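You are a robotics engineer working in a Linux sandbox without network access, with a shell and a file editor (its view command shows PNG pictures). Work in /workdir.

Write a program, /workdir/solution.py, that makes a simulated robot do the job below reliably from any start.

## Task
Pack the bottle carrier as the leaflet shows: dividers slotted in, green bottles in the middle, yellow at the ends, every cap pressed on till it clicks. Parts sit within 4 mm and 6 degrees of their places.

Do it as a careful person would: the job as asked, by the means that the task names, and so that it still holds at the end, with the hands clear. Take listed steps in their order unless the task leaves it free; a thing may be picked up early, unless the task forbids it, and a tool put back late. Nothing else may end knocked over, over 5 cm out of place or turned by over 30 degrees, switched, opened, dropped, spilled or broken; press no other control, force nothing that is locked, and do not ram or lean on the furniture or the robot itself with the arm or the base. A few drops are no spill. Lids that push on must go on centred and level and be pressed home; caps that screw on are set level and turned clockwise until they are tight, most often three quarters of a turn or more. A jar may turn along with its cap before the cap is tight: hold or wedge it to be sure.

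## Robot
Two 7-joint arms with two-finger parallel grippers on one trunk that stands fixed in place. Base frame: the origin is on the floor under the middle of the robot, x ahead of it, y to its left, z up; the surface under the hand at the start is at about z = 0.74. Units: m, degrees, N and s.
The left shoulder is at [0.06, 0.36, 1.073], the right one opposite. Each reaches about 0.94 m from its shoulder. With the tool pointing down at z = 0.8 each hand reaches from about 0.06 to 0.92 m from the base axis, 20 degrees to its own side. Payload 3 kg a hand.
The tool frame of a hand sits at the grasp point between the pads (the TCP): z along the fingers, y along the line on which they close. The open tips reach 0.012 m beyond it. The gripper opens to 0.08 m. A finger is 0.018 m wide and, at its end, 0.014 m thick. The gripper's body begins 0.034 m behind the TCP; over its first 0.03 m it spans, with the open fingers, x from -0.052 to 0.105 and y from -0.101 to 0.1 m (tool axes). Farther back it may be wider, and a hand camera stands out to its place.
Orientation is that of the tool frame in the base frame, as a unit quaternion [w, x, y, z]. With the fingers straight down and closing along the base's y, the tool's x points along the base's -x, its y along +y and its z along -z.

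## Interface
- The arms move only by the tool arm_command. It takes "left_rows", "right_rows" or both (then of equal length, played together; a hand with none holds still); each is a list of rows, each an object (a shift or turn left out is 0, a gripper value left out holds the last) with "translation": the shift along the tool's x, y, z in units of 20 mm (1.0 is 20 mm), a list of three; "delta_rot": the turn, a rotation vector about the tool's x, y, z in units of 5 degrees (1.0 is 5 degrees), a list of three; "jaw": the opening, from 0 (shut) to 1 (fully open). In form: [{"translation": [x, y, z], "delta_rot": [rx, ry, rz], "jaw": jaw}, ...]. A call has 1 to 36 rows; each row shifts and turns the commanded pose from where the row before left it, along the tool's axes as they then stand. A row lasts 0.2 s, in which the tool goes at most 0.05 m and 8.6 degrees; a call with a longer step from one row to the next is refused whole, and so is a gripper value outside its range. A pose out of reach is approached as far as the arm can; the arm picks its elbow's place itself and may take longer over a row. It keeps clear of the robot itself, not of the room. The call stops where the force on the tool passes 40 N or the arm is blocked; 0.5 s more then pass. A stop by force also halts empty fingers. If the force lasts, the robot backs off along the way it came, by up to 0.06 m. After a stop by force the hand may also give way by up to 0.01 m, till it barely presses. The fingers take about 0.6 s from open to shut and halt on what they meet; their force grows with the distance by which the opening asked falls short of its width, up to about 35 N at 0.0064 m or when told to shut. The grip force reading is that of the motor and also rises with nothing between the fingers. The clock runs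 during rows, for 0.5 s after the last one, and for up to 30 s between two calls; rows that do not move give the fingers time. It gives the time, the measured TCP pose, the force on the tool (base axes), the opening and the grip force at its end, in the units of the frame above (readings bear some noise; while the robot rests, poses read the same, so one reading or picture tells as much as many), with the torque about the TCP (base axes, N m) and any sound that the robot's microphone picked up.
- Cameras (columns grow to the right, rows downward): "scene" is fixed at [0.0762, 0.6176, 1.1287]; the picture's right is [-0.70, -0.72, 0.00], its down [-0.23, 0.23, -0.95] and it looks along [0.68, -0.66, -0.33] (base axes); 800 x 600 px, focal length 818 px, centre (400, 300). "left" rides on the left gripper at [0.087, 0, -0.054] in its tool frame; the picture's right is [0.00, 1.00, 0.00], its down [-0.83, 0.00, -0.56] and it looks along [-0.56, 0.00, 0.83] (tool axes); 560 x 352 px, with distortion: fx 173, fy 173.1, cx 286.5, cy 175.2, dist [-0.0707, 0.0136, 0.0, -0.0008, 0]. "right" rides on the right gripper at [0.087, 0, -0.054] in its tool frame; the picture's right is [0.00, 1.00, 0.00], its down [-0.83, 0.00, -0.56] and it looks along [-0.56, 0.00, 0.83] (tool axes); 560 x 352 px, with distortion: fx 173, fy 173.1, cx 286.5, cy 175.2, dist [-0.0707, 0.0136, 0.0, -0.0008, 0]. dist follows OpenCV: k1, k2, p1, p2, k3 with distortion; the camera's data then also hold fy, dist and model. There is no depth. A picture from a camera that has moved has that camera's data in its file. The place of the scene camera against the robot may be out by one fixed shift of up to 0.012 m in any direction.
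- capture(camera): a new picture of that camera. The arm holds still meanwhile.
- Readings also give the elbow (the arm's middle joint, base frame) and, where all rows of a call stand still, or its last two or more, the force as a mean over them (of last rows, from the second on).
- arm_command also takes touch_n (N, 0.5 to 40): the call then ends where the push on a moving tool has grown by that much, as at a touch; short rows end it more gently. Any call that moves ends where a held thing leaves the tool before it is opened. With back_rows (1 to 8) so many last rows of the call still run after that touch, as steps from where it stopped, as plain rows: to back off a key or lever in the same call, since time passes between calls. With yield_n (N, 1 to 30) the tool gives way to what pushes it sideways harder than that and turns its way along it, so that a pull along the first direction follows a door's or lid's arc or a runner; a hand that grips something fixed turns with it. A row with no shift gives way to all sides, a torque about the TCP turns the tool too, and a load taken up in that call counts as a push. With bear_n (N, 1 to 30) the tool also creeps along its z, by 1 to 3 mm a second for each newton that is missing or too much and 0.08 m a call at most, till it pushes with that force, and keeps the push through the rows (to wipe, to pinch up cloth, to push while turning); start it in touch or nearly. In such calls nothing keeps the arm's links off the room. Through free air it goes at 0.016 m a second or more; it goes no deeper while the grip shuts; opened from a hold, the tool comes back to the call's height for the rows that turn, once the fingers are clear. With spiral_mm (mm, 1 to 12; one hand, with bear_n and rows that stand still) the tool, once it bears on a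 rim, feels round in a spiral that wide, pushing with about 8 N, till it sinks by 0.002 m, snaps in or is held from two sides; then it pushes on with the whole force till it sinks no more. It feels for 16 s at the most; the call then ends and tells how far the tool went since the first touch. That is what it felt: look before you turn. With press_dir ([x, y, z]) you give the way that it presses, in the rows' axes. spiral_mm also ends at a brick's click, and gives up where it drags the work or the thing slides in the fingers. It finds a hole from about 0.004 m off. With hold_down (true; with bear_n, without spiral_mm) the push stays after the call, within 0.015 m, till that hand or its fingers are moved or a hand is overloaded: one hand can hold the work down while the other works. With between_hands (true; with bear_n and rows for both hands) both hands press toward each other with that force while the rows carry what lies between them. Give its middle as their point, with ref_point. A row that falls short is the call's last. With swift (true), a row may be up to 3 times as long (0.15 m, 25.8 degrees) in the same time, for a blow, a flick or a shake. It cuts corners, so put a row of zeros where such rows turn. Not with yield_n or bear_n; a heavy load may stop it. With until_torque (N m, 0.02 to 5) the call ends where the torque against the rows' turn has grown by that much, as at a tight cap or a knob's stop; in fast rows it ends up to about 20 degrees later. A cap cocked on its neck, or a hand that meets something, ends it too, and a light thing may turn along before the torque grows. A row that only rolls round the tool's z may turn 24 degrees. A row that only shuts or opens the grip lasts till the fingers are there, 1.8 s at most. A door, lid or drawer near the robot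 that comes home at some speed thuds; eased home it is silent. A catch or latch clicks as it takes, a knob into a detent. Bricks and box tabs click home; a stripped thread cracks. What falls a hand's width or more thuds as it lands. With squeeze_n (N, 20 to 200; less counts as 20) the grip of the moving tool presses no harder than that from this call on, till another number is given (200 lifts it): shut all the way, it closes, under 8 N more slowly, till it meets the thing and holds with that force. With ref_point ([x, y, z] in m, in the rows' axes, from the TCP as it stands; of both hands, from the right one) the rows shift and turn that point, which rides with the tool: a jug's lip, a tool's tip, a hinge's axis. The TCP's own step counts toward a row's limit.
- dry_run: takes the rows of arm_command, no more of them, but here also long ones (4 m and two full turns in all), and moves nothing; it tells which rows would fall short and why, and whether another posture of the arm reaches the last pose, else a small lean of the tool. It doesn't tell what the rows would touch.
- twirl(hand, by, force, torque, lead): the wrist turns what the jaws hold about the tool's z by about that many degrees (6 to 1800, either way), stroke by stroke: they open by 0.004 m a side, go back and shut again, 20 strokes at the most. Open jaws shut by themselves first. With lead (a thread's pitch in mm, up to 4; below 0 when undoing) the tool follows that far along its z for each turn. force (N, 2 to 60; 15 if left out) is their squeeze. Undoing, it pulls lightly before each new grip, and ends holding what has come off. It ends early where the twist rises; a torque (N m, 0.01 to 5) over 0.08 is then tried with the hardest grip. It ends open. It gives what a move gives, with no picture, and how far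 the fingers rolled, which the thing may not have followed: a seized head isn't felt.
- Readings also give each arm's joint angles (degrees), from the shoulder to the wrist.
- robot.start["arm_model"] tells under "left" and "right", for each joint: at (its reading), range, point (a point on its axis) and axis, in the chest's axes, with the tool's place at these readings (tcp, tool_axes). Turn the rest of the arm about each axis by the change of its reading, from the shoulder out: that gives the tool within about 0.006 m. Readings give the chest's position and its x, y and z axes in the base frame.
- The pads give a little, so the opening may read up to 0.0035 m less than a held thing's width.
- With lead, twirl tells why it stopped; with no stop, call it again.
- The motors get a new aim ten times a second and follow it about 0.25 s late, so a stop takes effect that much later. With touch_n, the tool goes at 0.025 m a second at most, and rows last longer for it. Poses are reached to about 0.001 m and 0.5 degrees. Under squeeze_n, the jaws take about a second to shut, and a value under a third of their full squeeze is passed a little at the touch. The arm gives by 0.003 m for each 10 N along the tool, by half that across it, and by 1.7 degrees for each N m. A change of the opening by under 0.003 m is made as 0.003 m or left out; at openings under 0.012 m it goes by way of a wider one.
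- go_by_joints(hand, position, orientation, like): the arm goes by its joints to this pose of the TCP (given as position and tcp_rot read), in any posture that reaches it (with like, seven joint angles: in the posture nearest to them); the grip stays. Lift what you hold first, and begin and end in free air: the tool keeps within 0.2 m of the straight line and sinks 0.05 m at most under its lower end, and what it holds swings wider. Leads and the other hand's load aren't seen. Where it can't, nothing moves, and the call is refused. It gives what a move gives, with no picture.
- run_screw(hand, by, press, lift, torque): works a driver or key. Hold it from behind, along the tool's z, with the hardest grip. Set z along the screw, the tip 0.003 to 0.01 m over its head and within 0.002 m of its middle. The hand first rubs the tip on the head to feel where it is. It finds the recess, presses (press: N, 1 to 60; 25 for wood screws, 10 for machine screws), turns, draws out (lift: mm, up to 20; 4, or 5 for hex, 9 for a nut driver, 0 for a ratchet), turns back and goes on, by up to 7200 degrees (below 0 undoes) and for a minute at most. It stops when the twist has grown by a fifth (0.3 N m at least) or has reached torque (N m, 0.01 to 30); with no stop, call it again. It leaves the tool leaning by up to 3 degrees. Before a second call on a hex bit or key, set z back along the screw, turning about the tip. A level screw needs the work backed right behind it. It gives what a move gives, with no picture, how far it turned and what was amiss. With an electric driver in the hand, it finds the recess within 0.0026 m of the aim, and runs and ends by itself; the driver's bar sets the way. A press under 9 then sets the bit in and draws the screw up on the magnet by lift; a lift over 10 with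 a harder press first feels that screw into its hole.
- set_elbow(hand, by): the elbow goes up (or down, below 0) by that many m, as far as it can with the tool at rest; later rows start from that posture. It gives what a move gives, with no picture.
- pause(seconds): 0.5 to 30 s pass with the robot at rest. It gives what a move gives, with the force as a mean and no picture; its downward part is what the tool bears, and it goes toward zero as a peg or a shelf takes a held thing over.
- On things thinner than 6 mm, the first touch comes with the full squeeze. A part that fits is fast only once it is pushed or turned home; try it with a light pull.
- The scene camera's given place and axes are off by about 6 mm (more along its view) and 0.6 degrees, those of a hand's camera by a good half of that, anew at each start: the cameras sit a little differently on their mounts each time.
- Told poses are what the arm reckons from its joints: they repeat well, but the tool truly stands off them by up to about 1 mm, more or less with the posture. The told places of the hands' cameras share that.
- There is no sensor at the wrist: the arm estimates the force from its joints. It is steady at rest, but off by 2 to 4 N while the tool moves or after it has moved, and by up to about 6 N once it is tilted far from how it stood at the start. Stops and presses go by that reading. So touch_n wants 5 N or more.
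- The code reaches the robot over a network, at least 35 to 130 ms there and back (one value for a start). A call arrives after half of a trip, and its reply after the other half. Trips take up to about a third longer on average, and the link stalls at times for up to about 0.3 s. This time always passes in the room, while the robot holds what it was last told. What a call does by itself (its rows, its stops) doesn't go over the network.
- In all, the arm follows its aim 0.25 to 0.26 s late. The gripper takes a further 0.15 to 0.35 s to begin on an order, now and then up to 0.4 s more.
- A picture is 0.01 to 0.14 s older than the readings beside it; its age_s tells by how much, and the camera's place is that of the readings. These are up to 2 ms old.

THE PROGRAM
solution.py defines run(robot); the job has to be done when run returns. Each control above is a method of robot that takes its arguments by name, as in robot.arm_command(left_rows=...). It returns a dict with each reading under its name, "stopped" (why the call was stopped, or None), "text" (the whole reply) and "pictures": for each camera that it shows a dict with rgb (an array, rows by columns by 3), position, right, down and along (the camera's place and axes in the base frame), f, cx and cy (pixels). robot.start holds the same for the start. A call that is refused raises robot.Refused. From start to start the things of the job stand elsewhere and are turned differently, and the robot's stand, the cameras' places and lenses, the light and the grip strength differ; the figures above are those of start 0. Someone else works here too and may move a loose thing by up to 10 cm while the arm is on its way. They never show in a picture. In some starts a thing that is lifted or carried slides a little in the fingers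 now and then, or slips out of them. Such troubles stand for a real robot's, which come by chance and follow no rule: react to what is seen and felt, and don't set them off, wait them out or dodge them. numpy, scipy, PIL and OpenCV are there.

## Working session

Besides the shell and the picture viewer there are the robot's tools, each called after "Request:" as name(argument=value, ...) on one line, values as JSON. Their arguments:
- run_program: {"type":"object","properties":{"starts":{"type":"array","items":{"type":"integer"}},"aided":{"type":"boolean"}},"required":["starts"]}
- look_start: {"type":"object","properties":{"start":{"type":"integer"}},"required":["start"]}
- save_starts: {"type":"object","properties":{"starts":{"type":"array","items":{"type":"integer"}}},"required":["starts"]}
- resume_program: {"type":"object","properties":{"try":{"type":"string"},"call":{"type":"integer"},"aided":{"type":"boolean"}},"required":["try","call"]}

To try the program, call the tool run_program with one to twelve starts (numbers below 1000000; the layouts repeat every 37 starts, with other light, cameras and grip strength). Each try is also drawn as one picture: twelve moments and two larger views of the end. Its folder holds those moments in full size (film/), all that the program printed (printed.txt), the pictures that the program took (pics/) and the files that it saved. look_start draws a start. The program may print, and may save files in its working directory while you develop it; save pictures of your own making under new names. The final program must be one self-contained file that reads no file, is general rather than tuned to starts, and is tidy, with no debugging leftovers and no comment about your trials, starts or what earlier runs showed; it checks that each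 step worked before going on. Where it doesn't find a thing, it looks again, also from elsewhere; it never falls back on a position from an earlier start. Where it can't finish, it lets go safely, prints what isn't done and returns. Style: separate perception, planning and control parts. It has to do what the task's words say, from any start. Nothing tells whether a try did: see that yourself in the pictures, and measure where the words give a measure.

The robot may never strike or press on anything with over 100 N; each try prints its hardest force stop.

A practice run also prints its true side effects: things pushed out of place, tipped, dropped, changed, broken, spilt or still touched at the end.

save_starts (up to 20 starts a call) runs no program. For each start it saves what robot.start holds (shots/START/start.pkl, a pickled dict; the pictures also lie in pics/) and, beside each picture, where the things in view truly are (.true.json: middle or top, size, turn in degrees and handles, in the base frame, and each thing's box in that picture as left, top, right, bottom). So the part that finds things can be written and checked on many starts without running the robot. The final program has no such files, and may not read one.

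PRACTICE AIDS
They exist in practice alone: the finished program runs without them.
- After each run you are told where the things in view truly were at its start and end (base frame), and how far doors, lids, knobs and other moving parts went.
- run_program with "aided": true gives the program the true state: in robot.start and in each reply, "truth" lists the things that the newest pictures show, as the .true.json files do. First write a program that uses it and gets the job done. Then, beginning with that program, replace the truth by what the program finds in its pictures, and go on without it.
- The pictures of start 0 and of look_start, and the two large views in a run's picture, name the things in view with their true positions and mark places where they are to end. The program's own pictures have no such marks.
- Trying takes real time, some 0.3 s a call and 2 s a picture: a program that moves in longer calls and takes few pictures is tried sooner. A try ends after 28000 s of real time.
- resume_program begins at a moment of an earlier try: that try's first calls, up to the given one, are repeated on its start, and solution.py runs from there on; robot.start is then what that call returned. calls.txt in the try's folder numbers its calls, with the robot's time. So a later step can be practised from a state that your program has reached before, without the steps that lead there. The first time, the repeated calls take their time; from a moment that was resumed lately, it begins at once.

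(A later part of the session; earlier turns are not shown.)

```bash
cd /workdir && cat src/30_planning.py src/40_control.py
```

```text
# ======================================================================================
# Planning
# ======================================================================================

SHOULDER_AT = np.array([0.06, 0.36, 1.073])
ARM_LENGTH, WRIST_OFFSET, TOOL_LENGTH = 0.713, 0.088, 0.207
CLEAR_HEIGHT = 0.905           # above everything that stands on the table
MARGIN = 0.005
GRIP_HEIGHT = {"cap": 0.016, "carrier": 0.055, **dict.fromkeys(DIVIDERS, 0.050), **dict.fromkeys(BOTTLES, 0.137)}
GRIP_WIDTH = {"cap": 2 * CAP_RADIUS, "carrier": CARRIER_WALL, **dict.fromkeys(DIVIDERS, DIVIDER_THICKNESS),
              **dict.fromkeys(BOTTLES, 2 * NECK_RADIUS)}
PICK_OPENING = {kind: width + (0.011 if kind in DIVIDERS else 0.018) for kind, width in GRIP_WIDTH.items()}
RELEASE_OPENING = {kind: max(width + 0.008, 0.014) for kind, width in GRIP_WIDTH.items()}
COST_OF_MOVING = {"cap": 1.0, **dict.fromkeys(BOTTLES, 2.0)}
HOME_RADIUS = 0.038

# One way to put a hand somewhere; blockers are the loose things that have to be moved first.
Option = namedtuple("Option", "cost side tool blockers")
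NO_OPTION = Option(np.inf, 0, None, frozenset())


def cheapest(options):
    return min(options, key=lambda option: option.cost, default=NO_OPTION)


def wrist_centre(side, at):
    """The yaw of a downward tool at which the last joint is in the middle of its range."""
    return np.degrees(np.arctan2(at[1] - side * SHOULDER_AT[1], at[0] - SHOULDER_AT[0])) - 45 * side


def strain(side, *tools):
    """How awkward the worst of these poses is for an arm (side 1 is left); infinite if it is out of reach."""
    worst = 0.0
    for tool in tools:
        forward = tool.axes[:, 2]
        back = SHOULDER_AT * [1, side, 1] - (tool.at - TOOL_LENGTH * forward)
        along = back @ forward
        spare = ARM_LENGTH - np.hypot(along, np.linalg.norm(back - along * forward) - WRIST_OFFSET)
        twist = abs(wrap(tool.yaw - wrist_centre(side, tool.at)))
        across = -side * tool.at[1]
        if not 0.006 < spare < 0.5 or twist > 150 or across > 0.25:
            return np.inf
        worst = max(worst, 0.4 * ramp(spare, 0.04, 0.0) + 0.2 * (twist / 150) ** 4 + 0.2 * ramp(across, -0.1, 0.25))
    return worst


def within_reach(side, tool):
    """The pose, drawn toward the arm's shoulder as far as is needed to reach it with ease."""
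    inward = unit((SHOULDER_AT * [1, side, 1] - tool.at) * [1, 1, 0])
    poses = [tool.shifted(*(length * inward)) for length in np.arange(0.0, 0.3, 0.01)]
    return next((pose for pose in poses if strain(side, pose) < 0.5), poses[-1])


def drawn_in(side, tool):
    """The pose, drawn toward the arm's shoulder to where the wrist can turn freely."""
    inward = (SHOULDER_AT * [1, side, 1] - tool.at) * [1, 1, 0]
    return tool.shifted(*(unit(inward) * max(np.linalg.norm(inward) - 0.5, 0.0)))


def side_viewpoint(side, divider):
    """Where the free hand sees a held divider nearly face-on, keeping clear of the hand that holds it."""
    own_way, normal = unit(np.array([-1.0, side, 0.0])), divider.pose.axes[:, 0] * [1, 1, 0]
    way = unit(normal * np.sign(normal @ own_way) + 0.6 * own_way)
    return Pose.hand(divider.middle + 0.18 * way + 0.085 * UP, np.degrees(np.arctan2(-way[1], -way[0])), -30)


def box_points(x, y, z, spacing=0.012):
    """A lattice through a box, given as the ranges along its axes."""
    ticks = [np.linspace(low, high, int(np.ceil((high - low) / spacing)) + 1) for low, high in (x, y, z)]
    return np.stack(np.meshgrid(*ticks), axis=-1).reshape(-1, 3)


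@lru_cache
def hand_points(opening):
    """Points on the fingers and on the underside and edges of the gripper's body, in the tool's frame."""
    fingers = [(x, side * (opening / 2 + depth), z) for side in (-1, 1) for x in (-0.009, 0.0, 0.009)
               for z, thickness in ((0.012, 0.014), (0.002, 0.015), (-0.01, 0.018), (-0.022, 0.026))
               for depth in (0.0, thickness / 2, thickness)]
    body = [box_points(x, y, (z, z)) for z in (-0.034, -0.07)
            for x, y in (((-0.052, 0.036), (-0.101, 0.101)), ((0.048, 0.105), (-0.036, 0.036)))]
    return np.concatenate([fingers, *body])


def thing_points(thing):
    """Points on the upright faces of a box, or round the foot of a round thing."""
    if thing.kind not in BOXES:
        return thing.pose.world([turn(z=angle)[:, 0] * PROFILES[thing.kind][1][0] for angle in range(0, 360, 30)])
    x, y, height = BOXES[thing.kind]
    points = box_points((-x, x), (-y, y), (0.01, 0.01))
    return thing.pose.world(points[np.isclose(np.abs(points[:, :2]), (x, y)).any(axis=1)])


def swept(points, shift):
    steps = np.linspace(0, 1, int(np.linalg.norm(shift) / 0.012) + 2)
    return (points + steps[:, None, None] * shift).reshape(-1, 3)


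def gaps(points, things):
    """The least distance from the points to each thing that is near them."""
    low, high = points.min(axis=0), points.max(axis=0)
    found = {}
    for thing in things:
        middle, reach = thing.middle, thing.radius + 0.02
        if (middle > low - reach).all() and (middle < high + reach).all():
            near = points[(np.abs(points - middle) < reach).all(axis=1)]
            if len(near):
                found[thing] = thing.gap(near).min()
    return found


def hindrance(points, things, movable):
    """The things in the way of the points, and a cost: small for a tight fit, infinite if they cannot be moved."""
    near = gaps(points, things)
    blockers = frozenset(thing for thing, gap in near.items() if gap < MARGIN)
    if not blockers <= set(movable):
        return frozenset(), np.inf
    return blockers, 0.4 * ramp(min((gap for gap in near.values() if gap >= MARGIN), default=1.0), 0.016, MARGIN)


def clearing_cost(blockers):
    return sum(COST_OF_MOVING[thing.kind] for thing in blockers)


def carry_height(tool, load=None):
    """Height of the TCP at which the fingers and what they hold pass over everything."""
    lowest = (tool * load.pose).at[2] if load else np.inf
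    return CLEAR_HEIGHT + max(tool.at[2] - lowest, 0.02)


def grips(kind, sliding=False):
    """The tool poses that hold a thing of this kind, in its own frame, each with a cost."""
    height = GRIP_HEIGHT[kind]
    if kind == "carrier":
        x, y = CARRIER_HALF - CARRIER_WALL / 2
        spots = [(sx * x, sy * CELL_PITCH / 2, 90) for sx, sy in product((-1, 1), repeat=2)]
        spots += [(sx * CELL_PITCH / 2, sy * y, 0) for sx, sy in product((-1, 1), repeat=2)]
        return [(0.2 * (yaw == 0), Pose.hand((x, y, height), yaw + flip)) for x, y, yaw in spots for flip in (0, 180)]
    if kind in DIVIDERS:
        offsets = (0.0, 0.02, 0.035) if kind == "long" or sliding else (0.018, 0.032)
        return [(6 * abs(y) + abs(lean) / 20, Pose.hand((0, y, height), yaw, lean))
                for lean in (0, 12, -12, 24) for y in np.union1d(offsets, np.negative(offsets)) for yaw in (90, -90)]
    return [(abs(lean) / 30, Pose.hand((0, 0, height), yaw, lean))
            for lean in (0, -8, 10, 20, 30) for yaw in range(0, 360, 15)]


def pick_options(thing, obstacles, movable, shift=None):
    """The ways to grip a thing and then lift it or, with a shift, slide it over the table."""
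    hand = hand_points(PICK_OPENING[thing.kind])
    for cost, grip in grips(thing.kind, shift is not None):
        tool = thing.pose * grip
        if shift is None:
            later = tool.at_height(carry_height(tool, Thing(thing.kind, grip.inverse())))
        else:
            later = tool.shifted(*shift)
        strains = {side: strain(side, tool, later) for side in (1, -1)}
        if min(strains.values()) < np.inf:
            points = tool.world(hand)
            blockers, tight = hindrance(points if shift is None else swept(points, shift), obstacles, movable)
            cost += tight + clearing_cost(blockers)
            yield from (Option(cost + extra, side, tool, blockers) for side, extra in strains.items()
                        if cost + extra < np.inf)


def put_option(side, load, place, obstacles, movable=()):
    """The best tool pose that brings a held thing to a place, turned in any way that looks the same."""
    hand = hand_points(RELEASE_OPENING[load.kind])
    options = []
    for yaw in range(0, 360, 180 if load.kind in DIVIDERS else 15):
        tool = place * Pose.flat(0, 0, yaw, 0) * load.pose.inverse()
        cost = strain(side, tool, tool.at_height(carry_height(tool, load)))
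        if cost < np.inf:
            blockers, tight = hindrance(tool.world(hand), obstacles, movable)
            options.append(Option(cost + tight + clearing_cost(blockers), side, tool, blockers))
    return cheapest(options)


def as_gripped(tool, thing):
    """How a standing thing lies in the tool's frame once the jaws have centred it and turned it to the pads."""
    pose = tool.inverse() * Pose(thing.pose.at, turn(z=tool.yaw + 90 * (thing.kind in DIVIDERS)))
    return thing.moved_to(Pose(pose.at * [1, 0, 1], pose.axes))


def tool_for(place, load, like):
    """The tool pose that brings a held thing to a place, turned as much like another as its shape allows."""
    spin = (like * load.pose).yaw - place.yaw
    return place * Pose.flat(0, 0, 180 * round(spin / 180) if load.kind in DIVIDERS else spin, 0) * load.pose.inverse()


def seat_obstacles(scene, seat):
    """What the hand must miss at a seat; the fingers may enter the carrier and pass the part's own bottle."""
    place = scene.seated(seat).pose
    packed = [thing for thing in scene.packed if thing.kind not in DIVIDERS and distance(thing.pose, place) > 0.01]
    return [*scene.loose, *packed]


def ranked_picks(scene, things):
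    """All ways to pick up one of the things, as (pick, thing), best first; those like a failed one cost more."""
    def penalty(pick):
        return 0.5 * sum(failed.side == pick.side and distance(failed.tool, pick.tool) < 0.015
                         and np.linalg.norm(turn_between(failed.tool.axes, pick.tool.axes)) < 25
                         for failed in scene.failed_picks)

    picks = [(pick._replace(cost=pick.cost + penalty(pick)), thing) for thing in things
             for pick in pick_options(thing, scene.things(thing, scene.rack), scene.loose)]
    return sorted(picks, key=lambda pair: pair[0].cost)


def plan_transfer(scene, things, seats):
    """Choose a thing, a grip and a seat that the same arm can serve; gives (pick, thing, seat) or None."""
    best, best_cost = None, np.inf
    for pick, thing in ranked_picks(scene, things)[:60]:
        if pick.cost >= best_cost or best and pick.cost > best[0].cost + 0.15 and best_cost < pick.cost + 0.9:
            break
        load = as_gripped(pick.tool, thing)
        for seat in sorted(seats, key=lambda seat: -pick.side * scene.seated(seat).pose.at[1]):
            put = put_option(pick.side, load, scene.seated(seat).pose, seat_obstacles(scene, seat), scene.loose)
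            if put.cost < np.inf:
                if pick.cost + put.cost < best_cost:
                    best = pick._replace(blockers=(pick.blockers | put.blockers) - {thing}), thing, seat
                    best_cost = pick.cost + put.cost
                break
    return best


def plan_clearing(scene, things):
    """Which of these things, or of those in their way, to move first; gives (pick, thing) or None."""
    for _ in range(4):
        best = next(iter(ranked_picks(scene, things)), None)
        if best is None or not best[0].blockers:
            return best
        things = best[0].blockers
    return None


def plan_parking(scene, side, load, near, reserved):
    """A free spot on the table for a held thing, well away from the reserved things; gives the put option."""
    home = scene.carrier.moved_to(scene.homes["carrier"])
    spots = box_points((0.33, 0.66), home.pose.at[1] + np.array([-0.36, 0.36]), (TABLE + 0.01,) * 2, 0.02)
    room = np.min([*(thing.gap(spots) - 0.11 for thing in (home, scene.carrier, scene.rack, *reserved)),
                   *(thing.gap(spots) - 0.06 for thing in scene.loose)], axis=0)
    costs = np.linalg.norm(spots[:, :2] - near, axis=1) + 20 * np.maximum(-room, 0)
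    for spot in spots[np.argsort(costs)[:150]]:
        option = put_option(side, load, Pose.flat(*spot[:2]), scene.things())
        if option.cost < 0.6:
            return option
    return NO_OPTION


# ---- Sliding the rack and the carrier ------------------------------------------------------

# The handle is what the hand grips: the carrier itself, or a divider in the rack.
Slide = namedtuple("Slide", "cost shift handle pick blockers")
NO_SLIDE = Slide(np.inf, None, None, None, frozenset())


def slide_option(bodies, handles, shift, obstacles, movable):
    if not shift.any():
        return Slide(0.0, shift, None, None, frozenset())
    blockers, tight = hindrance(swept(np.concatenate([thing_points(body) for body in bodies]), shift),
                                obstacles, movable)
    if tight == np.inf:
        return NO_SLIDE
    options = [Slide(0.2 + tight + pick.cost + clearing_cost(blockers - pick.blockers), shift, handle, pick,
                     blockers | pick.blockers)
               for handle in handles for pick in pick_options(handle, obstacles, movable, shift)]
    return min(options, key=lambda slide: slide.cost, default=NO_SLIDE)


def choose_slide(shifts, outlook, slide_by):
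    """The best slide. outlook(shift) gives the cost and the blockers of the work that follows it."""
    best = NO_SLIDE
    for (cost, blockers), shift in sorted(((outlook(shift), shift) for shift in shifts),
                                          key=lambda pair: pair[0][0] + clearing_cost(pair[0][1])):
        if cost + clearing_cost(blockers) >= best.cost:
            break
        slide = slide_by(shift)
        total = cost + slide.cost + clearing_cost(blockers - slide.blockers)
        if total < best.cost:
            best = slide._replace(cost=total, blockers=slide.blockers | blockers)
    return best


def shift_grid(x, y, spacing):
    """Shifts on a grid through zero that covers both ranges."""
    ticks = [spacing * np.arange(np.floor(low / spacing), np.ceil(high / spacing) + 1) for low, high in (x, y)]
    return [np.array([dx, dy, 0.0]) for dx, dy in product(*ticks)]


def rack_shifts(rack, low, high):
    """The rack follows a divider only across that divider's face, as its slots are open at the ends."""
    return [shift[0] * rack.pose.axes[:, 0] for shift in shift_grid((low, high), (0, 0), 0.01)]


def summed(options):
    """Cost and blockers of several options together; a blocker has to be moved only once."""
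    cost = sum(option.cost - clearing_cost(option.blockers) for option in options) / max(len(options), 1)
    return cost, frozenset().union(*(option.blockers for option in options))


def plan_rack_pull(scene):
    """Where to slide the rack so that each of its dividers can be taken; the carrier will make way."""
    def outlook(shift):
        cost, blockers = summed([cheapest(pick_options(divider.moved_to(divider.pose.shifted(*shift)),
                                                       scene.loose, scene.loose)) for divider in scene.racked])
        return 2 * cost + 6 * np.linalg.norm(shift), blockers

    shorts = [divider for divider in scene.racked if divider.kind == "short"]
    return choose_slide(rack_shifts(scene.rack, -0.2, 0.0), outlook,
                        lambda shift: slide_option([scene.rack, *scene.racked], shorts, shift, scene.loose, scene.loose))


def plan_rack_return(scene):
    """Where to slide the rack so that it is near its home and its last divider can still be taken."""
    def outlook(shift):
        away = distance(scene.rack.pose.shifted(*shift), scene.homes["rack"])
        cost, blockers = summed([cheapest(pick_options(divider.moved_to(divider.pose.shifted(*shift)),
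                                                       scene.loose, scene.loose)) for divider in scene.racked])
        return cost + 3 * away + (20 + 100 * away) * (away > HOME_RADIUS), blockers

    return choose_slide(rack_shifts(scene.rack, 0.0, 0.2), outlook, lambda shift: slide_option(
        [scene.rack, *scene.racked], scene.racked, shift, [scene.carrier, *scene.loose], scene.loose))


def slide_carrier_by(scene, shift):
    return slide_option([scene.carrier], [scene.carrier], shift, [scene.rack, *scene.racked, *scene.loose], scene.loose)


def plan_work_spot(scene, rack_shift):
    """Where to slide the carrier so that the rack has room and the dividers can be put in."""
    rack_path = swept(np.concatenate([thing_points(thing) for thing in (scene.rack, *scene.racked)]), rack_shift)

    def outlook(shift):
        carrier = scene.carrier.moved_to(scene.carrier.pose.shifted(*shift))
        if carrier.gap(rack_path).min() < (0.012 if rack_shift.any() else 0.0):
            return np.inf, frozenset()
        side = 1 if carrier.pose.at[1] > 0 else -1
        loads = {kind: Thing(kind, min(grips(kind), key=lambda grip: grip[0])[1].inverse()) for kind in DIVIDERS}
        cost, blockers = summed([put_option(side, loads[seat.kind], carrier.pose * seat.place, scene.loose, scene.loose)
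                                 for seat in scene.open_seats(*DIVIDERS)])
        return cost + 3 * np.linalg.norm(shift), blockers

    return choose_slide(shift_grid((-0.22, 0.0), (-0.08, 0.08), 0.02), outlook, partial(slide_carrier_by, scene))


def hemmed_in(scene, carrier_pose):
    """The caps that could no longer be picked up once the carrier stands packed at this pose."""
    carrier = Thing("carrier", carrier_pose)
    full = [carrier, *(Thing(seat.kind, carrier_pose * seat.place) for seat in scene.seats if seat.kind in BOTTLES)]
    caps = [thing for thing in scene.loose if thing.kind == "cap"]
    return frozenset(cap for cap in caps if carrier.gap(cap.middle) < 0.075 and (
        carrier.gap(cap.middle) < 0.05 or not any(pick.cost < 1 for pick in pick_options(cap, full, ()))))


def plan_packing_spot(scene):
    """Where to slide the carrier for the bottles and caps: near its home, in reach, and clear of the caps."""
    home = scene.homes["carrier"]

    @lru_cache
    def stuck(cap):
        return not any(pick_options(cap, scene.things(cap, scene.rack), scene.loose))

    def outlook(shift):
        pose = scene.carrier.pose.shifted(*shift)
        away = distance(pose, home)
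        cells = [Pose.hand(pose.world([0.026, y, 0]), 0).at_height(1.04) for y in (-0.078, -0.026, 0.026, 0.078)]
        reach = [strain(side, cell) for side, half in ((-1, cells[:2]), (1, cells[2:])) for cell in half]
        caps = hemmed_in(scene, pose)
        cost = min(max(reach), 3.0) + (4 + 10 * away) * (away > HOME_RADIUS)
        return np.inf if any(map(stuck, caps)) else cost, caps

    back = (home.at - scene.carrier.pose.at) * [1, 1, 0]
    shifts = [np.zeros(3), *(back + extra for extra in shift_grid((-0.072, 0.018), (-0.036, 0.036), 0.018))]
    return choose_slide(shifts, outlook, partial(slide_carrier_by, scene))


# ======================================================================================
# Control
# ======================================================================================

TRAVEL_STEP, SLOW_STEP, LAST_STEP, TURN_STEP = 0.04, 0.015, 0.004, 8.0       # per row
ROWS_PER_CALL = 36
GENTLE, FIRM = 7.0, 30.0                                                     # pushes in N


class Arm:
    """Moves one arm, and keeps track of the pose that its rows have commanded and of what it holds."""

    def __init__(self, robot, name):
        self.robot, self.name = robot, name
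        self.side = 1 if name == "left" else -1
        self.reply = robot.start
        self.aim = self.pose
        self.load = None       # the held thing, with its pose in the tool's frame
        self.clicks = 0
        self.camera = Camera(robot.start["pictures"][name])

    def reading(self, what):
        return self.reply[f"{self.name}_{what}"]

    @property
    def pose(self):
        axes = Rotation.from_quat(np.roll(self.reading("tcp_rot"), -1)).as_matrix()
        return Pose(np.array(self.reading("position")), axes)

    @property
    def opening(self):
        return self.reading("gripper_width")

    @property
    def held(self):
        """The load, with its pose in the base frame."""
        return self.load.moved_to(self.pose * self.load.pose)

    def view_of(self, picture):
        return View(self.camera, picture, self.reading("position"), self.opening)

    def look(self):
        return self.view_of(self.robot.capture(camera=self.name)["pictures"][self.name])

    def _path(self, start, end, step):
        """Poses from start to end; the turn about the vertical goes the way that the wrist allows."""
        first, last = (wrap(pose.yaw, wrist_centre(self.side, pose.at)) for pose in (start, end))
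        rest = turn(z=-first) @ start.axes
        lean = turn_between(rest, turn(z=-last) @ end.axes)
        length = np.linalg.norm(end.at - start.at)
        angle = abs(last - first) + np.linalg.norm(lean)
        count = max(1, int(np.ceil(max(length / step, angle / TURN_STEP) - 1e-6)))
        shares = np.linspace(0, 1, count + 1)[1:]
        if length / count > 2 * LAST_STEP:
            shares = np.insert(shares, -1, 1 - LAST_STEP / length)
        return [Pose(start.at + s * (end.at - start.at), turn(z=first + s * (last - first)) @ rest @ turn(*(s * lean)))
                for s in shares]

    def _send(self, rows, **options):
        """Play rows and keep the reckoned aim near the readings; False if the arm did not get to it."""
        try:
            self.reply = self.robot.arm_command(**{f"{self.name}_rows": rows}, **options)
        except self.robot.Refused as refusal:
            self.aim = self.pose
            raise Setback(f"a move of the {self.name} arm was refused: {refusal}") from refusal
        self.clicks += any(sound in str(self.reply.get("heard")) for sound in ("snap", "click"))
        pose = self.pose
        miss, twist = pose.at - self.aim.at, turn_between(self.aim.axes, pose.axes)
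        arrived = not self.reply["stopped"] and "out of reach" not in self.reply["text"] and np.linalg.norm(miss) < 0.015
        if not arrived:
            self.aim = pose
        elif np.linalg.norm(self.reading("ft_force")) < GENTLE:
            self.aim = Pose(self.aim.at + 0.4 * miss, self.aim.axes @ turn(*(0.4 * twist)))
        if self.load and self.opening < GRIP_WIDTH[self.load.kind] / 3:
            kind, self.load = self.load.kind, None
            raise Setback(f"the {NAMES[kind]} slipped out of the {self.name} hand")
        return arrived

    def try_move(self, *goals, step=TRAVEL_STEP, opening=None, **options):
        """Go through the goals in straight lines; False if stopped on the way."""
        poses = []
        for goal in goals:
            poses += self._path(poses[-1] if poses else self.aim, goal, step)
        for first in range(0, len(poses), ROWS_PER_CALL):
            rows = []
            for pose in poses[first:first + ROWS_PER_CALL]:
                rows.append({"translation": (self.aim.local(pose.at) / 0.02).tolist(),
                             "delta_rot": (turn_between(self.aim.axes, pose.axes) / 5).tolist()})
                self.aim = pose
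            if opening is not None:
                rows[0]["jaw"] = opening / FULL_OPENING
            if not self._send(rows, **options):
                return False
        return True

    def move(self, *goals, **options):
        if not self.try_move(*goals, **options):
            raise Setback(f"the {self.name} arm was stopped: {self.reply['stopped'] or 'out of reach'}")

    def rise(self):
        """Go straight up till the hand and its load pass over everything."""
        height = carry_height(self.aim, self.load)
        if self.aim.at[2] < height - 0.003:
            self.move(self.aim.at_height(height), step=SLOW_STEP)

    def travel(self, goal, opening=None):
        """Go up, across, and down to the goal, feeling for a touch on the way down."""
        self.rise()
        above = goal.at_height(max(goal.at[2], carry_height(goal, self.load)))
        direct = strain(self.side, *self._path(self.aim, above, TRAVEL_STEP)) < np.inf
        detour = [] if direct else [drawn_in(self.side, pose) for pose in (self.aim, above)]
        self.move(*detour, above, opening=opening)
        if goal.at[2] < above.at[2] - 0.001:
            self.lower(goal)

    def lower(self, goal):
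        self.move(goal, step=SLOW_STEP, touch_n=GENTLE + 1)

    def settle(self, goal, tolerance=0.0003):
        """Come down on the goal in short steps, again and again until the reading agrees sideways."""
        bias = np.zeros(3)
        for _ in range(4):
            self.move(goal.shifted(*(bias + 0.005 * UP)), goal.shifted(*bias), step=0.005)
            miss = (goal.at - self.pose.at) * [1, 1, 0]
            if np.linalg.norm(miss) < tolerance:
                break
            bias = 0.4 * miss

    def push(self, goal, force, beyond=0.008):
        """Go down to and past the goal until the push has grown to this force; gives the height left above it."""
        self.try_move(goal.shifted(z=-beyond), step=LAST_STEP if force < FIRM else LAST_STEP / 2, touch_n=force)
        return self.pose.at[2] - goal.at[2]

    def set_opening(self, opening):
        self._send([{"jaw": opening / FULL_OPENING}])

    def grip(self, kind):
        """Shut the fingers; if they do not meet a thing of this kind, open them again."""
        self.set_opening(0.0)
        if not -0.002 < self.opening - GRIP_WIDTH[kind] < 0.007:
            self.set_opening(PICK_OPENING[kind])
            raise Setback(f"the {self.name} hand did not get hold of the {NAMES[kind]}")

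    def shut_empty(self):
        self.set_opening(0.0)
        if self.opening > 0.005:
            self.set_opening(FULL_OPENING)
            raise Setback(f"something stayed between the fingers of the {self.name} hand")

    def release(self, kind):
        self.load = None
        self.set_opening(RELEASE_OPENING[kind])
        self.rise()

    def let_down(self):
        """Lower the load where it is until something bears it, and let go."""
        self.try_move(self.aim.at_height(TABLE), step=SLOW_STEP, touch_n=GENTLE)
        self.release(self.load.kind)
```

```bash
cd /workdir && cat src/50_job.py; cat dev_tail.py; cat ed.py; cat dv.py
```

```text
# ======================================================================================
# The job
# ======================================================================================

PATIENCE = 45          # steps in a row that may add nothing to the carrier; a setback counts as five
HOVER = 0.042          # of the TCP over a cap or a neck when its place is measured
REST = (0.42, 0.42, 1.15)
# Viewpoints of the left hand (x, y, z, yaw); those of the right hand are their mirror images.
VIEWPOINTS = ((0.68, 0.03, 1.02, 0), (0.74, 0.20, 1.03, 0), (0.70, 0.40, 1.03, 0), (0.42, 0.33, 1.05, 0))
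MORE_VIEWPOINTS = ((0.52, 0.10, 1.00, 0), (0.72, 0.14, 0.98, -90), (0.76, 0.32, 0.98, -70), (0.56, 0.36, 0.98, 40))
# Where to aim, in mm beside the place that is seen, each time a part has not gone in.
INSERT_OFFSETS = ((0, 0), (0, 0), (1.5, 0), (-1.5, 0), (0, 2), (0, -2))
CAP_OFFSETS = ((0, 0), (1.2, 0), (-1.2, 0), (0, 1.2), (0, -1.2), (2.4, 0), (-2.4, 0))


class Job:
    def __init__(self, robot):
        self.arms = {arm.side: arm for arm in (Arm(robot, "left"), Arm(robot, "right"))}
        self.scene = Scene()
        self.calibrated = self.surveyed = self.inspected = False
        self.rack_pulled = self.rack_returned = self.carrier_returned = False
        self.second_try = None         # the seat that a held part is brought to once more after a setback

    # ---- Looking

    def rest(self, arm):
        goal = Pose.hand(np.multiply(REST, (1, arm.side, 1)), 0)
        if np.linalg.norm(arm.aim.at - goal.at) > 0.02:
            arm.travel(goal)

    def use(self, side):
        """The arm of this side, with the other one out of its way."""
        self.rest(self.arms[-side])
        return self.arms[side]

    def look_from(self, side, pose):
        arm = self.use(side)
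        arm.travel(within_reach(side, pose))
        return arm.look()

    def look_round(self, viewpoints, sides=(1, -1)):
        return [self.look_from(side, Pose.hand((x, side * y, z), side * yaw))
                for side in sides for x, y, z, yaw in viewpoints]

    def look_at_carrier(self, side, height):
        """Two views from above, at right angles to each other."""
        return [self.look_from(side, Pose.hand(self.scene.carrier.pose.at + offset, yaw).at_height(height))
                for offset, yaw in (((0.06, 0, 0), 0), ((0, -0.02 * side, 0), -90 * side))]

    def look_from_aside(self, arm):
        """What the other hand sees of this hand's load and of the carrier."""
        other = self.arms[-arm.side]
        other.travel(side_viewpoint(other.side, arm.held), FULL_OPENING)
        return other.look()

    def calibrate(self):
        carrier = self.scene.carrier
        views = [arm.look() for arm in self.arms.values()]
        if search_carrier(views)[1] < 0.2:
            views += self.look_round(VIEWPOINTS[:2])
        carrier.pose = search_carrier(views)[0]
        for side, arm in self.arms.items():
            views = self.look_at_carrier(side, 0.965)
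            carrier.pose = search_carrier(views)[0]
            carrier.pose, fit = calibrate_hand_camera(arm.camera, views + self.look_round(VIEWPOINTS, [side]), carrier)
            if fit.support < 0.8:
                arm.camera.mount = MOUNT
                raise Setback("the carrier was not seen clearly")
        self.calibrated = True

    def survey(self):
        scene = self.scene
        views = self.look_round(VIEWPOINTS)
        missing = read_scene(scene, views)
        if missing:
            missing = read_scene(scene, views + self.look_round(MORE_VIEWPOINTS))
        if missing:
            raise Setback("not found: " + ", ".join(NAMES[kind] for kind in missing))
        scene.homes = scene.homes or {"carrier": scene.carrier.pose, "rack": scene.rack.pose}
        self.surveyed = True

    def find_carrier_again(self, arm):
        """Look for the carrier from further away; the work cannot go on as planned if it has moved much."""
        scene, before = self.scene, self.scene.carrier.pose
        views = [self.look_from(arm.side, Pose.hand(before.at + offset, 0).at_height(1.08))
                 for offset in ((0.08, 0, 0), (0.04, 0.14 * arm.side, 0))]
        if not find_carrier(scene, views) or distance(before, scene.carrier.pose) > 0.008:
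            raise Setback("the carrier is not where it was")

    def follow_carrier(self, arm, view):
        """Correct the carrier's pose, from this view if it bears out what is known."""
        scene, back = self.scene, arm.aim
        pose = carrier_in(scene, [view], [arm.held] if arm.load else [])
        if pose and distance(pose, scene.carrier.pose) < 0.004:
            scene.carrier.pose = pose
        else:
            self.find_carrier_again(arm)
            arm.travel(back)

    def check_load(self, arm, view, doubted):
        """Correct how the load lies in the hand."""
        if arm.load.kind in DIVIDERS:
            pose = measure_from_aside(self.scene, self.look_from_aside(arm), arm.held, arm.pose, doubted)
        else:
            pose = measure_held(view, arm.held, arm.pose, doubted)
        if pose:
            arm.load.pose = arm.pose.inverse() * pose

    def inspect(self):
        """Make sure that the carrier stands packed, with a cap over every cell."""
        scene = self.scene
        views = self.look_at_carrier(1 if scene.carrier.pose.at[1] > 0 else -1, 1.04)
        if not find_carrier(scene, views):
            raise Setback("the carrier is not where it was")
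        for seat in scene.seats:
            if seat.kind == "cap" and not seen_in_seat(scene, seat, views):
                seat.filled = False
        if scene.open_seats():
            raise Setback("a cap is not seen on its bottle")
        self.inspected = True

    # ---- Taking, putting down and sliding

    def reach_for(self, pick, thing):
        """Bring the fingers round a thing, checking from close by where it really is, and shut them."""
        scene, arm = self.scene, self.use(pick.side)
        grip = thing.pose.inverse() * pick.tool
        scene.failed_picks.append(pick)
        views = []
        if thing.kind in DIVIDERS:
            views.append(self.look_from(arm.side, Pose.hand(thing.pose.at, wrap(thing.pose.yaw, 0, 180))
                                        .at_height(CLEAR_HEIGHT + 0.02)))
        arm.travel(pick.tool.at_height(carry_height(pick.tool)), PICK_OPENING[thing.kind])
        views.append(arm.look())
        found = track_carrier(scene, views) if thing is scene.carrier else locate(scene, thing, views)
        if found and thing.kind == "cap":
            arm.lower((thing.pose * grip).at_height(TABLE + CAP_HEIGHT + HOVER))
            found = locate(scene, thing, [arm.look()])
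        if not found:
            raise Setback(f"the {NAMES[thing.kind]} is not where it was")
        arm.lower(thing.pose * grip)
        arm.grip(thing.kind)
        scene.failed_picks.pop()
        return arm

    def take(self, pick, thing):
        arm = self.reach_for(pick, thing)
        arm.load = as_gripped(arm.pose, thing)
        self.scene.remove(thing)
        arm.rise()
        return arm

    def put_down(self, arm, reserved=()):
        """Put the load on a free spot of the table, or a divider back into the rack."""
        scene, kind = self.scene, arm.load.kind
        if kind in DIVIDERS:
            thing, clearance = scene.racked[-1], RACK_HEIGHT
            put = put_option(arm.side, arm.load, thing.pose, scene.loose)
        else:
            thing, clearance = None, 0.015
            put = plan_parking(scene, arm.side, arm.load, arm.pose.xy, reserved)
        if put.tool is None:
            raise Setback(f"there is no free spot for the {NAMES[kind]}")
        self.use(arm.side).travel(put.tool.shifted(z=clearance))
        if arm.push(put.tool, GENTLE) > 0.012:
            raise Setback(f"something is in the way of the {NAMES[kind]}")
        if thing is None:
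            thing = Thing(kind, Pose.flat(*arm.held.pose.xy))
            scene.loose.append(thing)
        arm.release(kind)
        if kind not in DIVIDERS and not locate(scene, thing, [arm.look()]):
            raise Setback(f"the {NAMES[kind]} does not stand where it was put")

    def clear_away(self, things, reserved=()):
        """Move one of these things to a free spot."""
        plan = plan_clearing(self.scene, things)
        if plan is None:
            raise Setback("a part cannot be gripped where it is")
        self.second_try = None
        self.put_down(self.take(*plan), reserved)

    def slide(self, slide, body):
        """Carry out a slide of the carrier or the rack; False if something had to be cleared away first."""
        scene = self.scene
        if slide.blockers:
            self.clear_away(slide.blockers, [body.moved_to(body.pose.shifted(*slide.shift))])
            return False
        if slide.handle is None:
            return True
        arm = self.reach_for(slide.pick, slide.handle)
        start = arm.pose.at
        arm.try_move(arm.aim.shifted(*slide.shift), step=SLOW_STEP, touch_n=2 * GENTLE)
        moved = body.pose.shifted(*((arm.pose.at - start) * [1, 1, 0]))
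        arm.release(slide.handle.kind)
        if body is scene.carrier:
            body.pose = moved
            self.follow_carrier(arm, arm.look())
        else:
            scene.move_rack(moved)
        if np.linalg.norm(arm.pose.xy - (start + slide.shift)[:2]) > 0.01:
            raise Setback(f"the {NAMES[body.kind]} did not slide all the way")
        return True

    # ---- Putting parts in

    def insert(self, arm, seat, tool):
        """Lower a divider into its slots or a bottle into its cell; False if it does not go in."""
        depth, board = CARRIER_HEIGHT - CARRIER_FLOOR, seat.kind in DIVIDERS
        for tries, offset in enumerate(INSERT_OFFSETS):
            arm.travel(tool.shifted(z=depth + 0.05) if board else tool.at_height(carry_height(tool, arm.load)))
            view = arm.look()
            self.follow_carrier(arm, view)
            self.check_load(arm, view, doubted=tries > 0)
            tool = tool_for(self.scene.seated(seat).pose.nudged((*offset, 0, 0, 0, 0)), arm.load, tool)
            if not arm.try_move(tool.at_height(arm.aim.at[2]), tool.shifted(z=depth + 0.01), touch_n=GENTLE):
                continue
            arm.settle(tool.shifted(z=depth + 0.004), 0.0004 if board else 0.001)
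            left = arm.push(tool, GENTLE)
            if 0.003 < left < 0.02:
                left = arm.push(tool, 2 * GENTLE)
            if left < 0.007:
                seat.filled = True
                arm.release(seat.kind)
                return True
        return False

    def put_cap_on(self, arm, seat, tool):
        """Set a cap on its neck, let go, and press it home; False if it does not go over the neck."""
        clicks = arm.clicks
        for tries, offset in enumerate(CAP_OFFSETS):
            bottle = Thing("green", self.scene.seated(seat).pose.at_height(TABLE + CARRIER_FLOOR))
            arm.travel(tool_for(Pose(bottle.pose.world(UP * BOTTLE_HEIGHT)), arm.load, tool)
                       .at_height(TABLE + CARRIER_FLOOR + BOTTLE_HEIGHT + HOVER))
            view = arm.look()
            self.check_load(arm, view, doubted=tries > 0)
            mouth = locate_neck(view, bottle, [arm.held])
            if mouth is None:
                self.find_carrier_again(arm)
                continue
            tool = tool_for(Pose(mouth), arm.load, tool).nudged((*offset, 0, 0, 0, 0))
            arm.settle(tool.shifted(z=0.003))
            home = tool.shifted(z=-CAP_OVERLAP)
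            left = arm.push(home, GENTLE)
            if 0.004 < left < 0.012:
                left = arm.push(home, 2 * GENTLE)
            if left < 0.005:
                seat.filled, seat.clicked = True, arm.clicks > clicks
                arm.release("cap")
                self.press_home(arm, seat, mouth)
                return True
        return False

    def press_home(self, arm, seat, place):
        """Press on the top of a cap with the shut fingertips till it clicks."""
        cap = self.scene.seated(seat)
        tool = Pose.hand((*place[:2], cap.pose.at[2] + CAP_HEIGHT + FINGERTIP), arm.aim.yaw)
        clicks = arm.clicks
        arm.shut_empty()
        for force in (FIRM, FIRM + 5):
            arm.travel(tool.shifted(z=0.006))
            left = arm.push(tool, force, 0.02)
            seat.clicked |= arm.clicks > clicks
            arm.rise()
            if left < -0.004:
                seat.filled = seat.clicked = False
                raise Setback("a cap is not on its bottle")
            if seat.clicked:
                return
        raise Setback("a cap does not click")

    def deliver(self, arm, seat):
        kind = arm.load.kind
        put = put_option(arm.side, arm.load, self.scene.seated(seat).pose, seat_obstacles(self.scene, seat))
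        if put.tool is None or not (self.put_cap_on if kind == "cap" else self.insert)(arm, seat, put.tool):
            raise Setback(f"the {NAMES[kind]} does not go to its place")

    def transfer(self, things, seats):
        plan = plan_transfer(self.scene, things, seats)
        if plan is None:
            return self.clear_away(things)
        pick, thing, seat = plan
        if pick.blockers:
            return self.clear_away(pick.blockers, [thing])
        self.second_try = seat
        self.deliver(self.take(pick, thing), seat)

    # ---- The order of the work

    def divider_step(self, seat):
        """The rack is pulled within reach if need be, and pushed back before its last divider is taken."""
        scene = self.scene
        if not self.rack_pulled:
            pull = plan_rack_pull(scene)
            if pull.shift is None:
                raise Setback("the dividers are out of reach")
            making_way = plan_work_spot(scene, pull.shift)
            if making_way.handle:
                self.slide(making_way, scene.carrier)
            else:
                self.rack_pulled = self.slide(pull, scene.rack)
        elif len(scene.racked) == 1 and not self.rack_returned:
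            self.rack_returned = self.slide(plan_rack_return(scene), scene.rack)
        else:
            self.transfer(scene.racked[-1:], [seat])

    def step(self):
        """Do the next thing that is due."""
        scene = self.scene
        seat = next(iter(scene.open_seats()), None)
        unclicked = next((seat for seat in scene.seats if not seat.done), None)
        holder = next((arm for arm in self.arms.values() if arm.load), None)
        if not self.calibrated:
            self.calibrate()
        elif holder and self.second_try:
            seat, self.second_try = self.second_try, None
            self.deliver(holder, seat)
        elif holder:
            self.put_down(holder)
        elif not self.surveyed:
            self.survey()
        elif seat and seat.kind in DIVIDERS:
            self.divider_step(seat)
        elif not self.carrier_returned:
            self.carrier_returned = self.slide(plan_packing_spot(scene), scene.carrier)
        elif seat:
            self.transfer([thing for thing in scene.loose if thing.kind == seat.kind], scene.open_seats(seat.kind))
        elif unclicked:
            place = scene.seated(unclicked).pose.at
            self.press_home(self.use(1 if place[1] > 0 else -1), unclicked, place)
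        else:
            self.inspect()

    def work(self):
        best, patience = 0, PATIENCE
        while not self.inspected and patience > 0:
            try:
                self.step()
                patience -= 1
            except Setback as setback:
                print(f"Looking again: {setback}.")
                self.surveyed = False
                patience -= 5
            done = sum(seat.done for seat in self.scene.seats)
            if done > best:
                best, patience = done, PATIENCE

    def finish(self):
        """Let go of whatever is held, take the hands away, and tell how the job stands."""
        for arm in self.arms.values():
            with suppress(Setback):
                if arm.load:
                    self.put_down(arm)
            with suppress(Setback):
                if arm.load:
                    arm.let_down()
                self.rest(arm)
        left = Counter(NAMES[seat.kind] for seat in self.scene.seats if not seat.done)
        if left:
            print("Not done: " + ", ".join(f"{count} x {name}" for name, count in left.items()) + ".")
        else:
            print("The carrier is packed." if self.inspected else "Not done: the last check of the packed carrier.")


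def run(robot):
    job = Job(robot)
    try:
        job.work()
    finally:
        job.finish()


# ---------------- dev only
import pickle, traceback
np.set_printoptions(precision=1,suppress=True,linewidth=200)
LOG=[]; STATE={'truth':None,'prev':None,'n':0}
LF=open('log.txt','w')
def log(*a): print(*a,file=LF,flush=True)
def both(*a): print(*a); log(*a)
def tpose(x): return np.array(x['centre'])
def _look(self):
    g=self.robot.capture(camera=self.name); T=g.get('truth'); STATE['n']+=1
    p=g['pictures'][self.name]
    LOG.append((self.name,p,self.reading('position'),self.opening,(self.camera.mount.at,self.camera.mount.axes),self.camera.cast,T,
                (self.load.kind,self.load.pose.at,self.load.pose.axes) if self.load else None))
    line=f'  look {len(LOG)-1} call {STATE["n"]} {self.name} {self.pose.at*1e3} yaw {self.pose.yaw:.0f}'
    if T:
        held=None
        if self.load:
            h=self.held; held=min(range(len(T)),key=lambda i:np.linalg.norm(tpose(T[i])-h.middle)); x=T[held]
            if np.linalg.norm(tpose(x)-h.middle)<0.03: line+=f' held[{held}] true-believed {(tpose(x)-h.middle)@self.pose.axes*1e3} tilt {x["tilt"]} ({h.pose.tilt:.1f})'
            else: held=None
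        P=STATE['truth']
        if P and len(P)==len(T):
            for i,(a,b) in enumerate(zip(P,T)):
                d=np.linalg.norm(tpose(a)-tpose(b))
                if i!=held and a['name']==b['name'] and d>0.0035: line+=f'\n      moved [{i}] {b["name"]} {tpose(a)*1e3}->{tpose(b)*1e3} tilt {b["tilt"]} yaw {b["yaw"]}'
        STATE['truth']=T
    log(line)
    return self.view_of(p)
Arm.look=_look
_send0=Arm._send
def _send(self,rows,**o):
    STATE['n']+=1
    try: return _send0(self,rows,**o)
    finally:
        r=self.reply
        ex=[l for l in r['text'].split('\n') if not any(l.startswith(k) for k in ('t:','left_','right_','chest','left joint','right joint','truth'))]
        if r['stopped'] or r.get('heard') or 'out of reach' in r['text']:
            log(f'    call {STATE["n"]} t={r["t"]} {self.name} {o} at {self.pose.at*1e3} F {np.array(self.reading("ft_force"))} w {self.opening} {str(ex).split('; the commanded')[0].replace('the force on the tool changed by as much as was asked','touch')[:200]} {r.get('heard') or ''}')
Arm._send=_send
_grip=Arm.grip
def _g(self,kind):
    try: return _grip(self,kind)
    finally: log(f'    grip {kind} w {self.opening} at {self.pose.at*1e3} F {self.reading("gripper_force")}')
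Arm.grip=_g
def near_truth(th):
    T=STATE['truth']
    if not T: return ''
    x=min(T,key=lambda x:np.linalg.norm(tpose(x)-th.middle)); d=tpose(x)-th.middle
    return f'true-est {d*1e3} dyaw {wrap(x["yaw"]+90-th.pose.yaw,0,180):.1f}' if np.linalg.norm(d)<0.03 else ''
_refine=refine
def refine(*a,**k):
    r=_refine(*a,**k); STATE['fit']=r[1]; return r
def fitinfo(): f=STATE['fit']; return f'sup {f.support:.2f} n {f.count} weak {f.weakest:.2f} v {f.values}'
def trace(name,info):
    f=globals()[name]
    def g(*a,**k):
        r=f(*a,**k); log('   ',name,info(r,*a,**k)); return r
    globals()[name]=g
trace('locate',lambda r,s,t,v:f'{t.kind} {r} {fitinfo()} {near_truth(t)}')
trace('carrier_in',lambda r,s,*a,**k:f'{fitinfo()} '+(f'{r.xy*1e3} {r.yaw:.1f}' if r else 'None'))
trace('locate_neck',lambda r,v,b,f:f'{fitinfo()} '+(near_truth(b.moved_to(Pose(r-UP*BOTTLE_HEIGHT))) if r is not None else 'None'))
def moved(h,r,t): return f'change(tool) {(r.at-h.pose.at)@t.axes*1e3} turn {turn_between(h.pose.axes,r.axes)} '+near_truth(h.moved_to(r)) if r is not None else 'None'
trace('measure_held',lambda r,v,h,t,*o:f'{h.kind} {fitinfo()} '+moved(h,r,t))
trace('measure_from_aside',lambda r,s,v,h,t,d:moved(h,r,t))
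trace('seen_in_seat',lambda r,s,seat,v:f'{desc(seat)} {r} {fitinfo()}')
trace('read_scene',lambda r,s,v:f'missing {r} carrier {s.carrier.pose.xy*1e3} rack {s.rack.pose.xy*1e3} {s.rack.pose.yaw:.1f} '+' '.join(f'{t.kind[0]}{t.pose.xy*1e3}' for t in s.loose))
trace('calibrate_hand_camera',lambda r,*a:f'{r[1].support:.2f} {r[1].values}')
def desc(x):
    if isinstance(x,Thing): return f'{x.kind}{x.pose.xy*1e3}'
    if isinstance(x,Arm): return x.name
    if isinstance(x,Seat): return f'seat:{x.kind}{x.place.xy*1e3}'
    if isinstance(x,Option): return f'opt({x.cost:.1f},{x.side},yaw {x.tool.yaw:.0f},lean {180-x.tool.tilt:.0f})'
    if isinstance(x,Slide): return f'slide({x.cost:.1f},{None if x.shift is None else x.shift*1e3},{[desc(b) for b in x.blockers]})'
    if isinstance(x,(list,frozenset,tuple)): return str([desc(b) for b in x])
    if isinstance(x,Pose): return f'yaw {x.yaw:.0f} lean {180-x.tilt:.0f}'
    return str(x)
def step_trace(name):
    f=getattr(Job,name)
    def g(self,*a,**k):
        log(f'{name} [call {STATE["n"]}]',*map(desc,a))
        try: return f(self,*a,**k)
        except Setback as e:
            if not getattr(e,'told',0): e.told=1; both(f'!! call {STATE["n"]} look {len(LOG)-1} in {name}: {e}')
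            raise
    setattr(Job,name,g)
for n in ('calibrate','survey','take','clear_away','put_down','slide','insert','put_cap_on','press_home','inspect','deliver'): step_trace(n)
_push=Arm.push
def _p(self,goal,force,*a):
    r=_push(self,goal,force,*a); log(f'    push {force} left {r*1e3:.1f} side {(self.pose.at-goal.at)[:2]*1e3}'); return r
Arm.push=_p
PATIENCE=25
def run(robot):
    job=Job(robot)
    try:
        try: job.work()
        finally: job.finish()
    except Exception: both(traceback.format_exc())
    finally:
        both('calls',STATE['n'],'looks',len(LOG)); pickle.dump(LOG,open('log.pkl','wb'))
def sub(f,a,b):
    f=[p for p in __import__('glob').glob(f'/workdir/src/{f}*')][0] if f[0].isdigit() else f
    s=open(f).read(); assert s.count(a)==1,(f,a,s.count(a)); open(f,'w').write(s.replace(a,b))
def between(f,a,b,new):
    """replace from the start of a up to (not including) b"""
    f=[p for p in __import__('glob').glob(f'/workdir/src/{f}*')][0] if f[0].isdigit() else f
    s=open(f).read(); assert s.count(a)==1,(f,a,s.count(a)); i=s.index(a); j=s.index(b,i+1) if b else len(s)
    open(f,'w').write(s[:i]+new+s[j:])
import glob,pickle,time,sys
exec(''.join(open(f).read() for f in sorted(glob.glob('/workdir/src/*.py'))))
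from tools import sheet
np.set_printoptions(precision=2,suppress=True,linewidth=200)
def load_log(run):
    out=[]
    for h,p,pos,op,off,cast,truth,*more in pickle.load(open(f'/workdir/runs/{run}/log.pkl','rb')):
        cam=Camera(p); cam.mount=off if isinstance(off,Pose) else Pose(*off) if isinstance(off,tuple) else MOUNT.nudged(off); cam.cast=cast
        v=View(cam,p,pos,op); v.truth=truth; v.hand=h; v.load=Thing(more[0][0],Pose(*more[0][1:])) if more and more[0] else None; out.append(v)
    return out
def bgr(v): return v.picture['rgb'][...,::-1].copy()
def zoom(v,box=(180,130,400,310),s=3,curves=(),label=None):
    x0,y0,x1,y1=box
    im=cv2.resize(bgr(v)[y0:y1,x0:x1],None,fx=s,fy=s,interpolation=cv2.INTER_CUBIC)
    for c in curves:
        if c.view is not v: continue
        for p,u in zip(c.pixels,c.usable):
            q=(p-[x0,y0]+0.5)*s-0.5
            cv2.circle(im,(int(q[0]*8),int(q[1]*8)),8,(255,0,255) if u else (255,255,0),-1,cv2.LINE_AA,3)
    if label is not None: cv2.putText(im,str(label),(4,16),0,0.55,(255,0,0),2)
    return im
def start_views(k):
    S=pickle.load(open(f'/workdir/shots/{k}/start.pkl','rb'))
    V=[View(Camera(S['pictures'][h]),S['pictures'][h],S[h+'_position'],0.08) for h in ('left','right')]
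    import json
    T={}
    for c in ('scene','left','right'):
        for x in json.load(open(f'/workdir/shots/{k}/pics/000_{c}.true.json'))['things']: T[tuple(x['centre'])]=x
    return V,list(T.values())
SURV=(37,39,40,42,44,48,50,52,53)
def survey_views(k):
    V=load_log(f'013_start{k}')
    cams={v.hand:v.camera for v in V}
    for v in V: v.camera=cams[v.hand]
    T=V[-1].truth
    return V,T
def marks(v,curves,box,s=4,reach=2,label=None,others=()):
    x0,y0,x1,y1=box
    im=cv2.resize(bgr(v)[y0:y1,x0:x1],None,fx=s,fy=s,interpolation=cv2.INTER_CUBIC)
    for c in curves:
        c=c._replace(usable=c.usable&~v.hidden(c.points,others))
        e,f=find_edges(c,reach)
        for p,u,q,g in zip(c.pixels,c.usable,e,f):
            if not u: continue
            d=lambda p,col,r: cv2.circle(im,tuple(int(a*8) for a in ((p-[x0,y0]+0.5)*s-0.5)),r,col,-1,cv2.LINE_AA,3)
            ok=g and np.linalg.norm(p-q)<0.8
            d(p,(255,255,0) if ok else (255,0,255),12)
            if g and not ok: d(q,(255,0,0),10)
    if label is not None: cv2.putText(im,str(label),(4,16),0,0.55,(255,0,0),2)
    return im
def around(v,p,w,h):
    x,y=v.project(p); x=int(np.clip(x-w/2,0,560-w)); y=int(np.clip(y-h/2,0,352-h)); return (x,y,x+w,y+h)
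```

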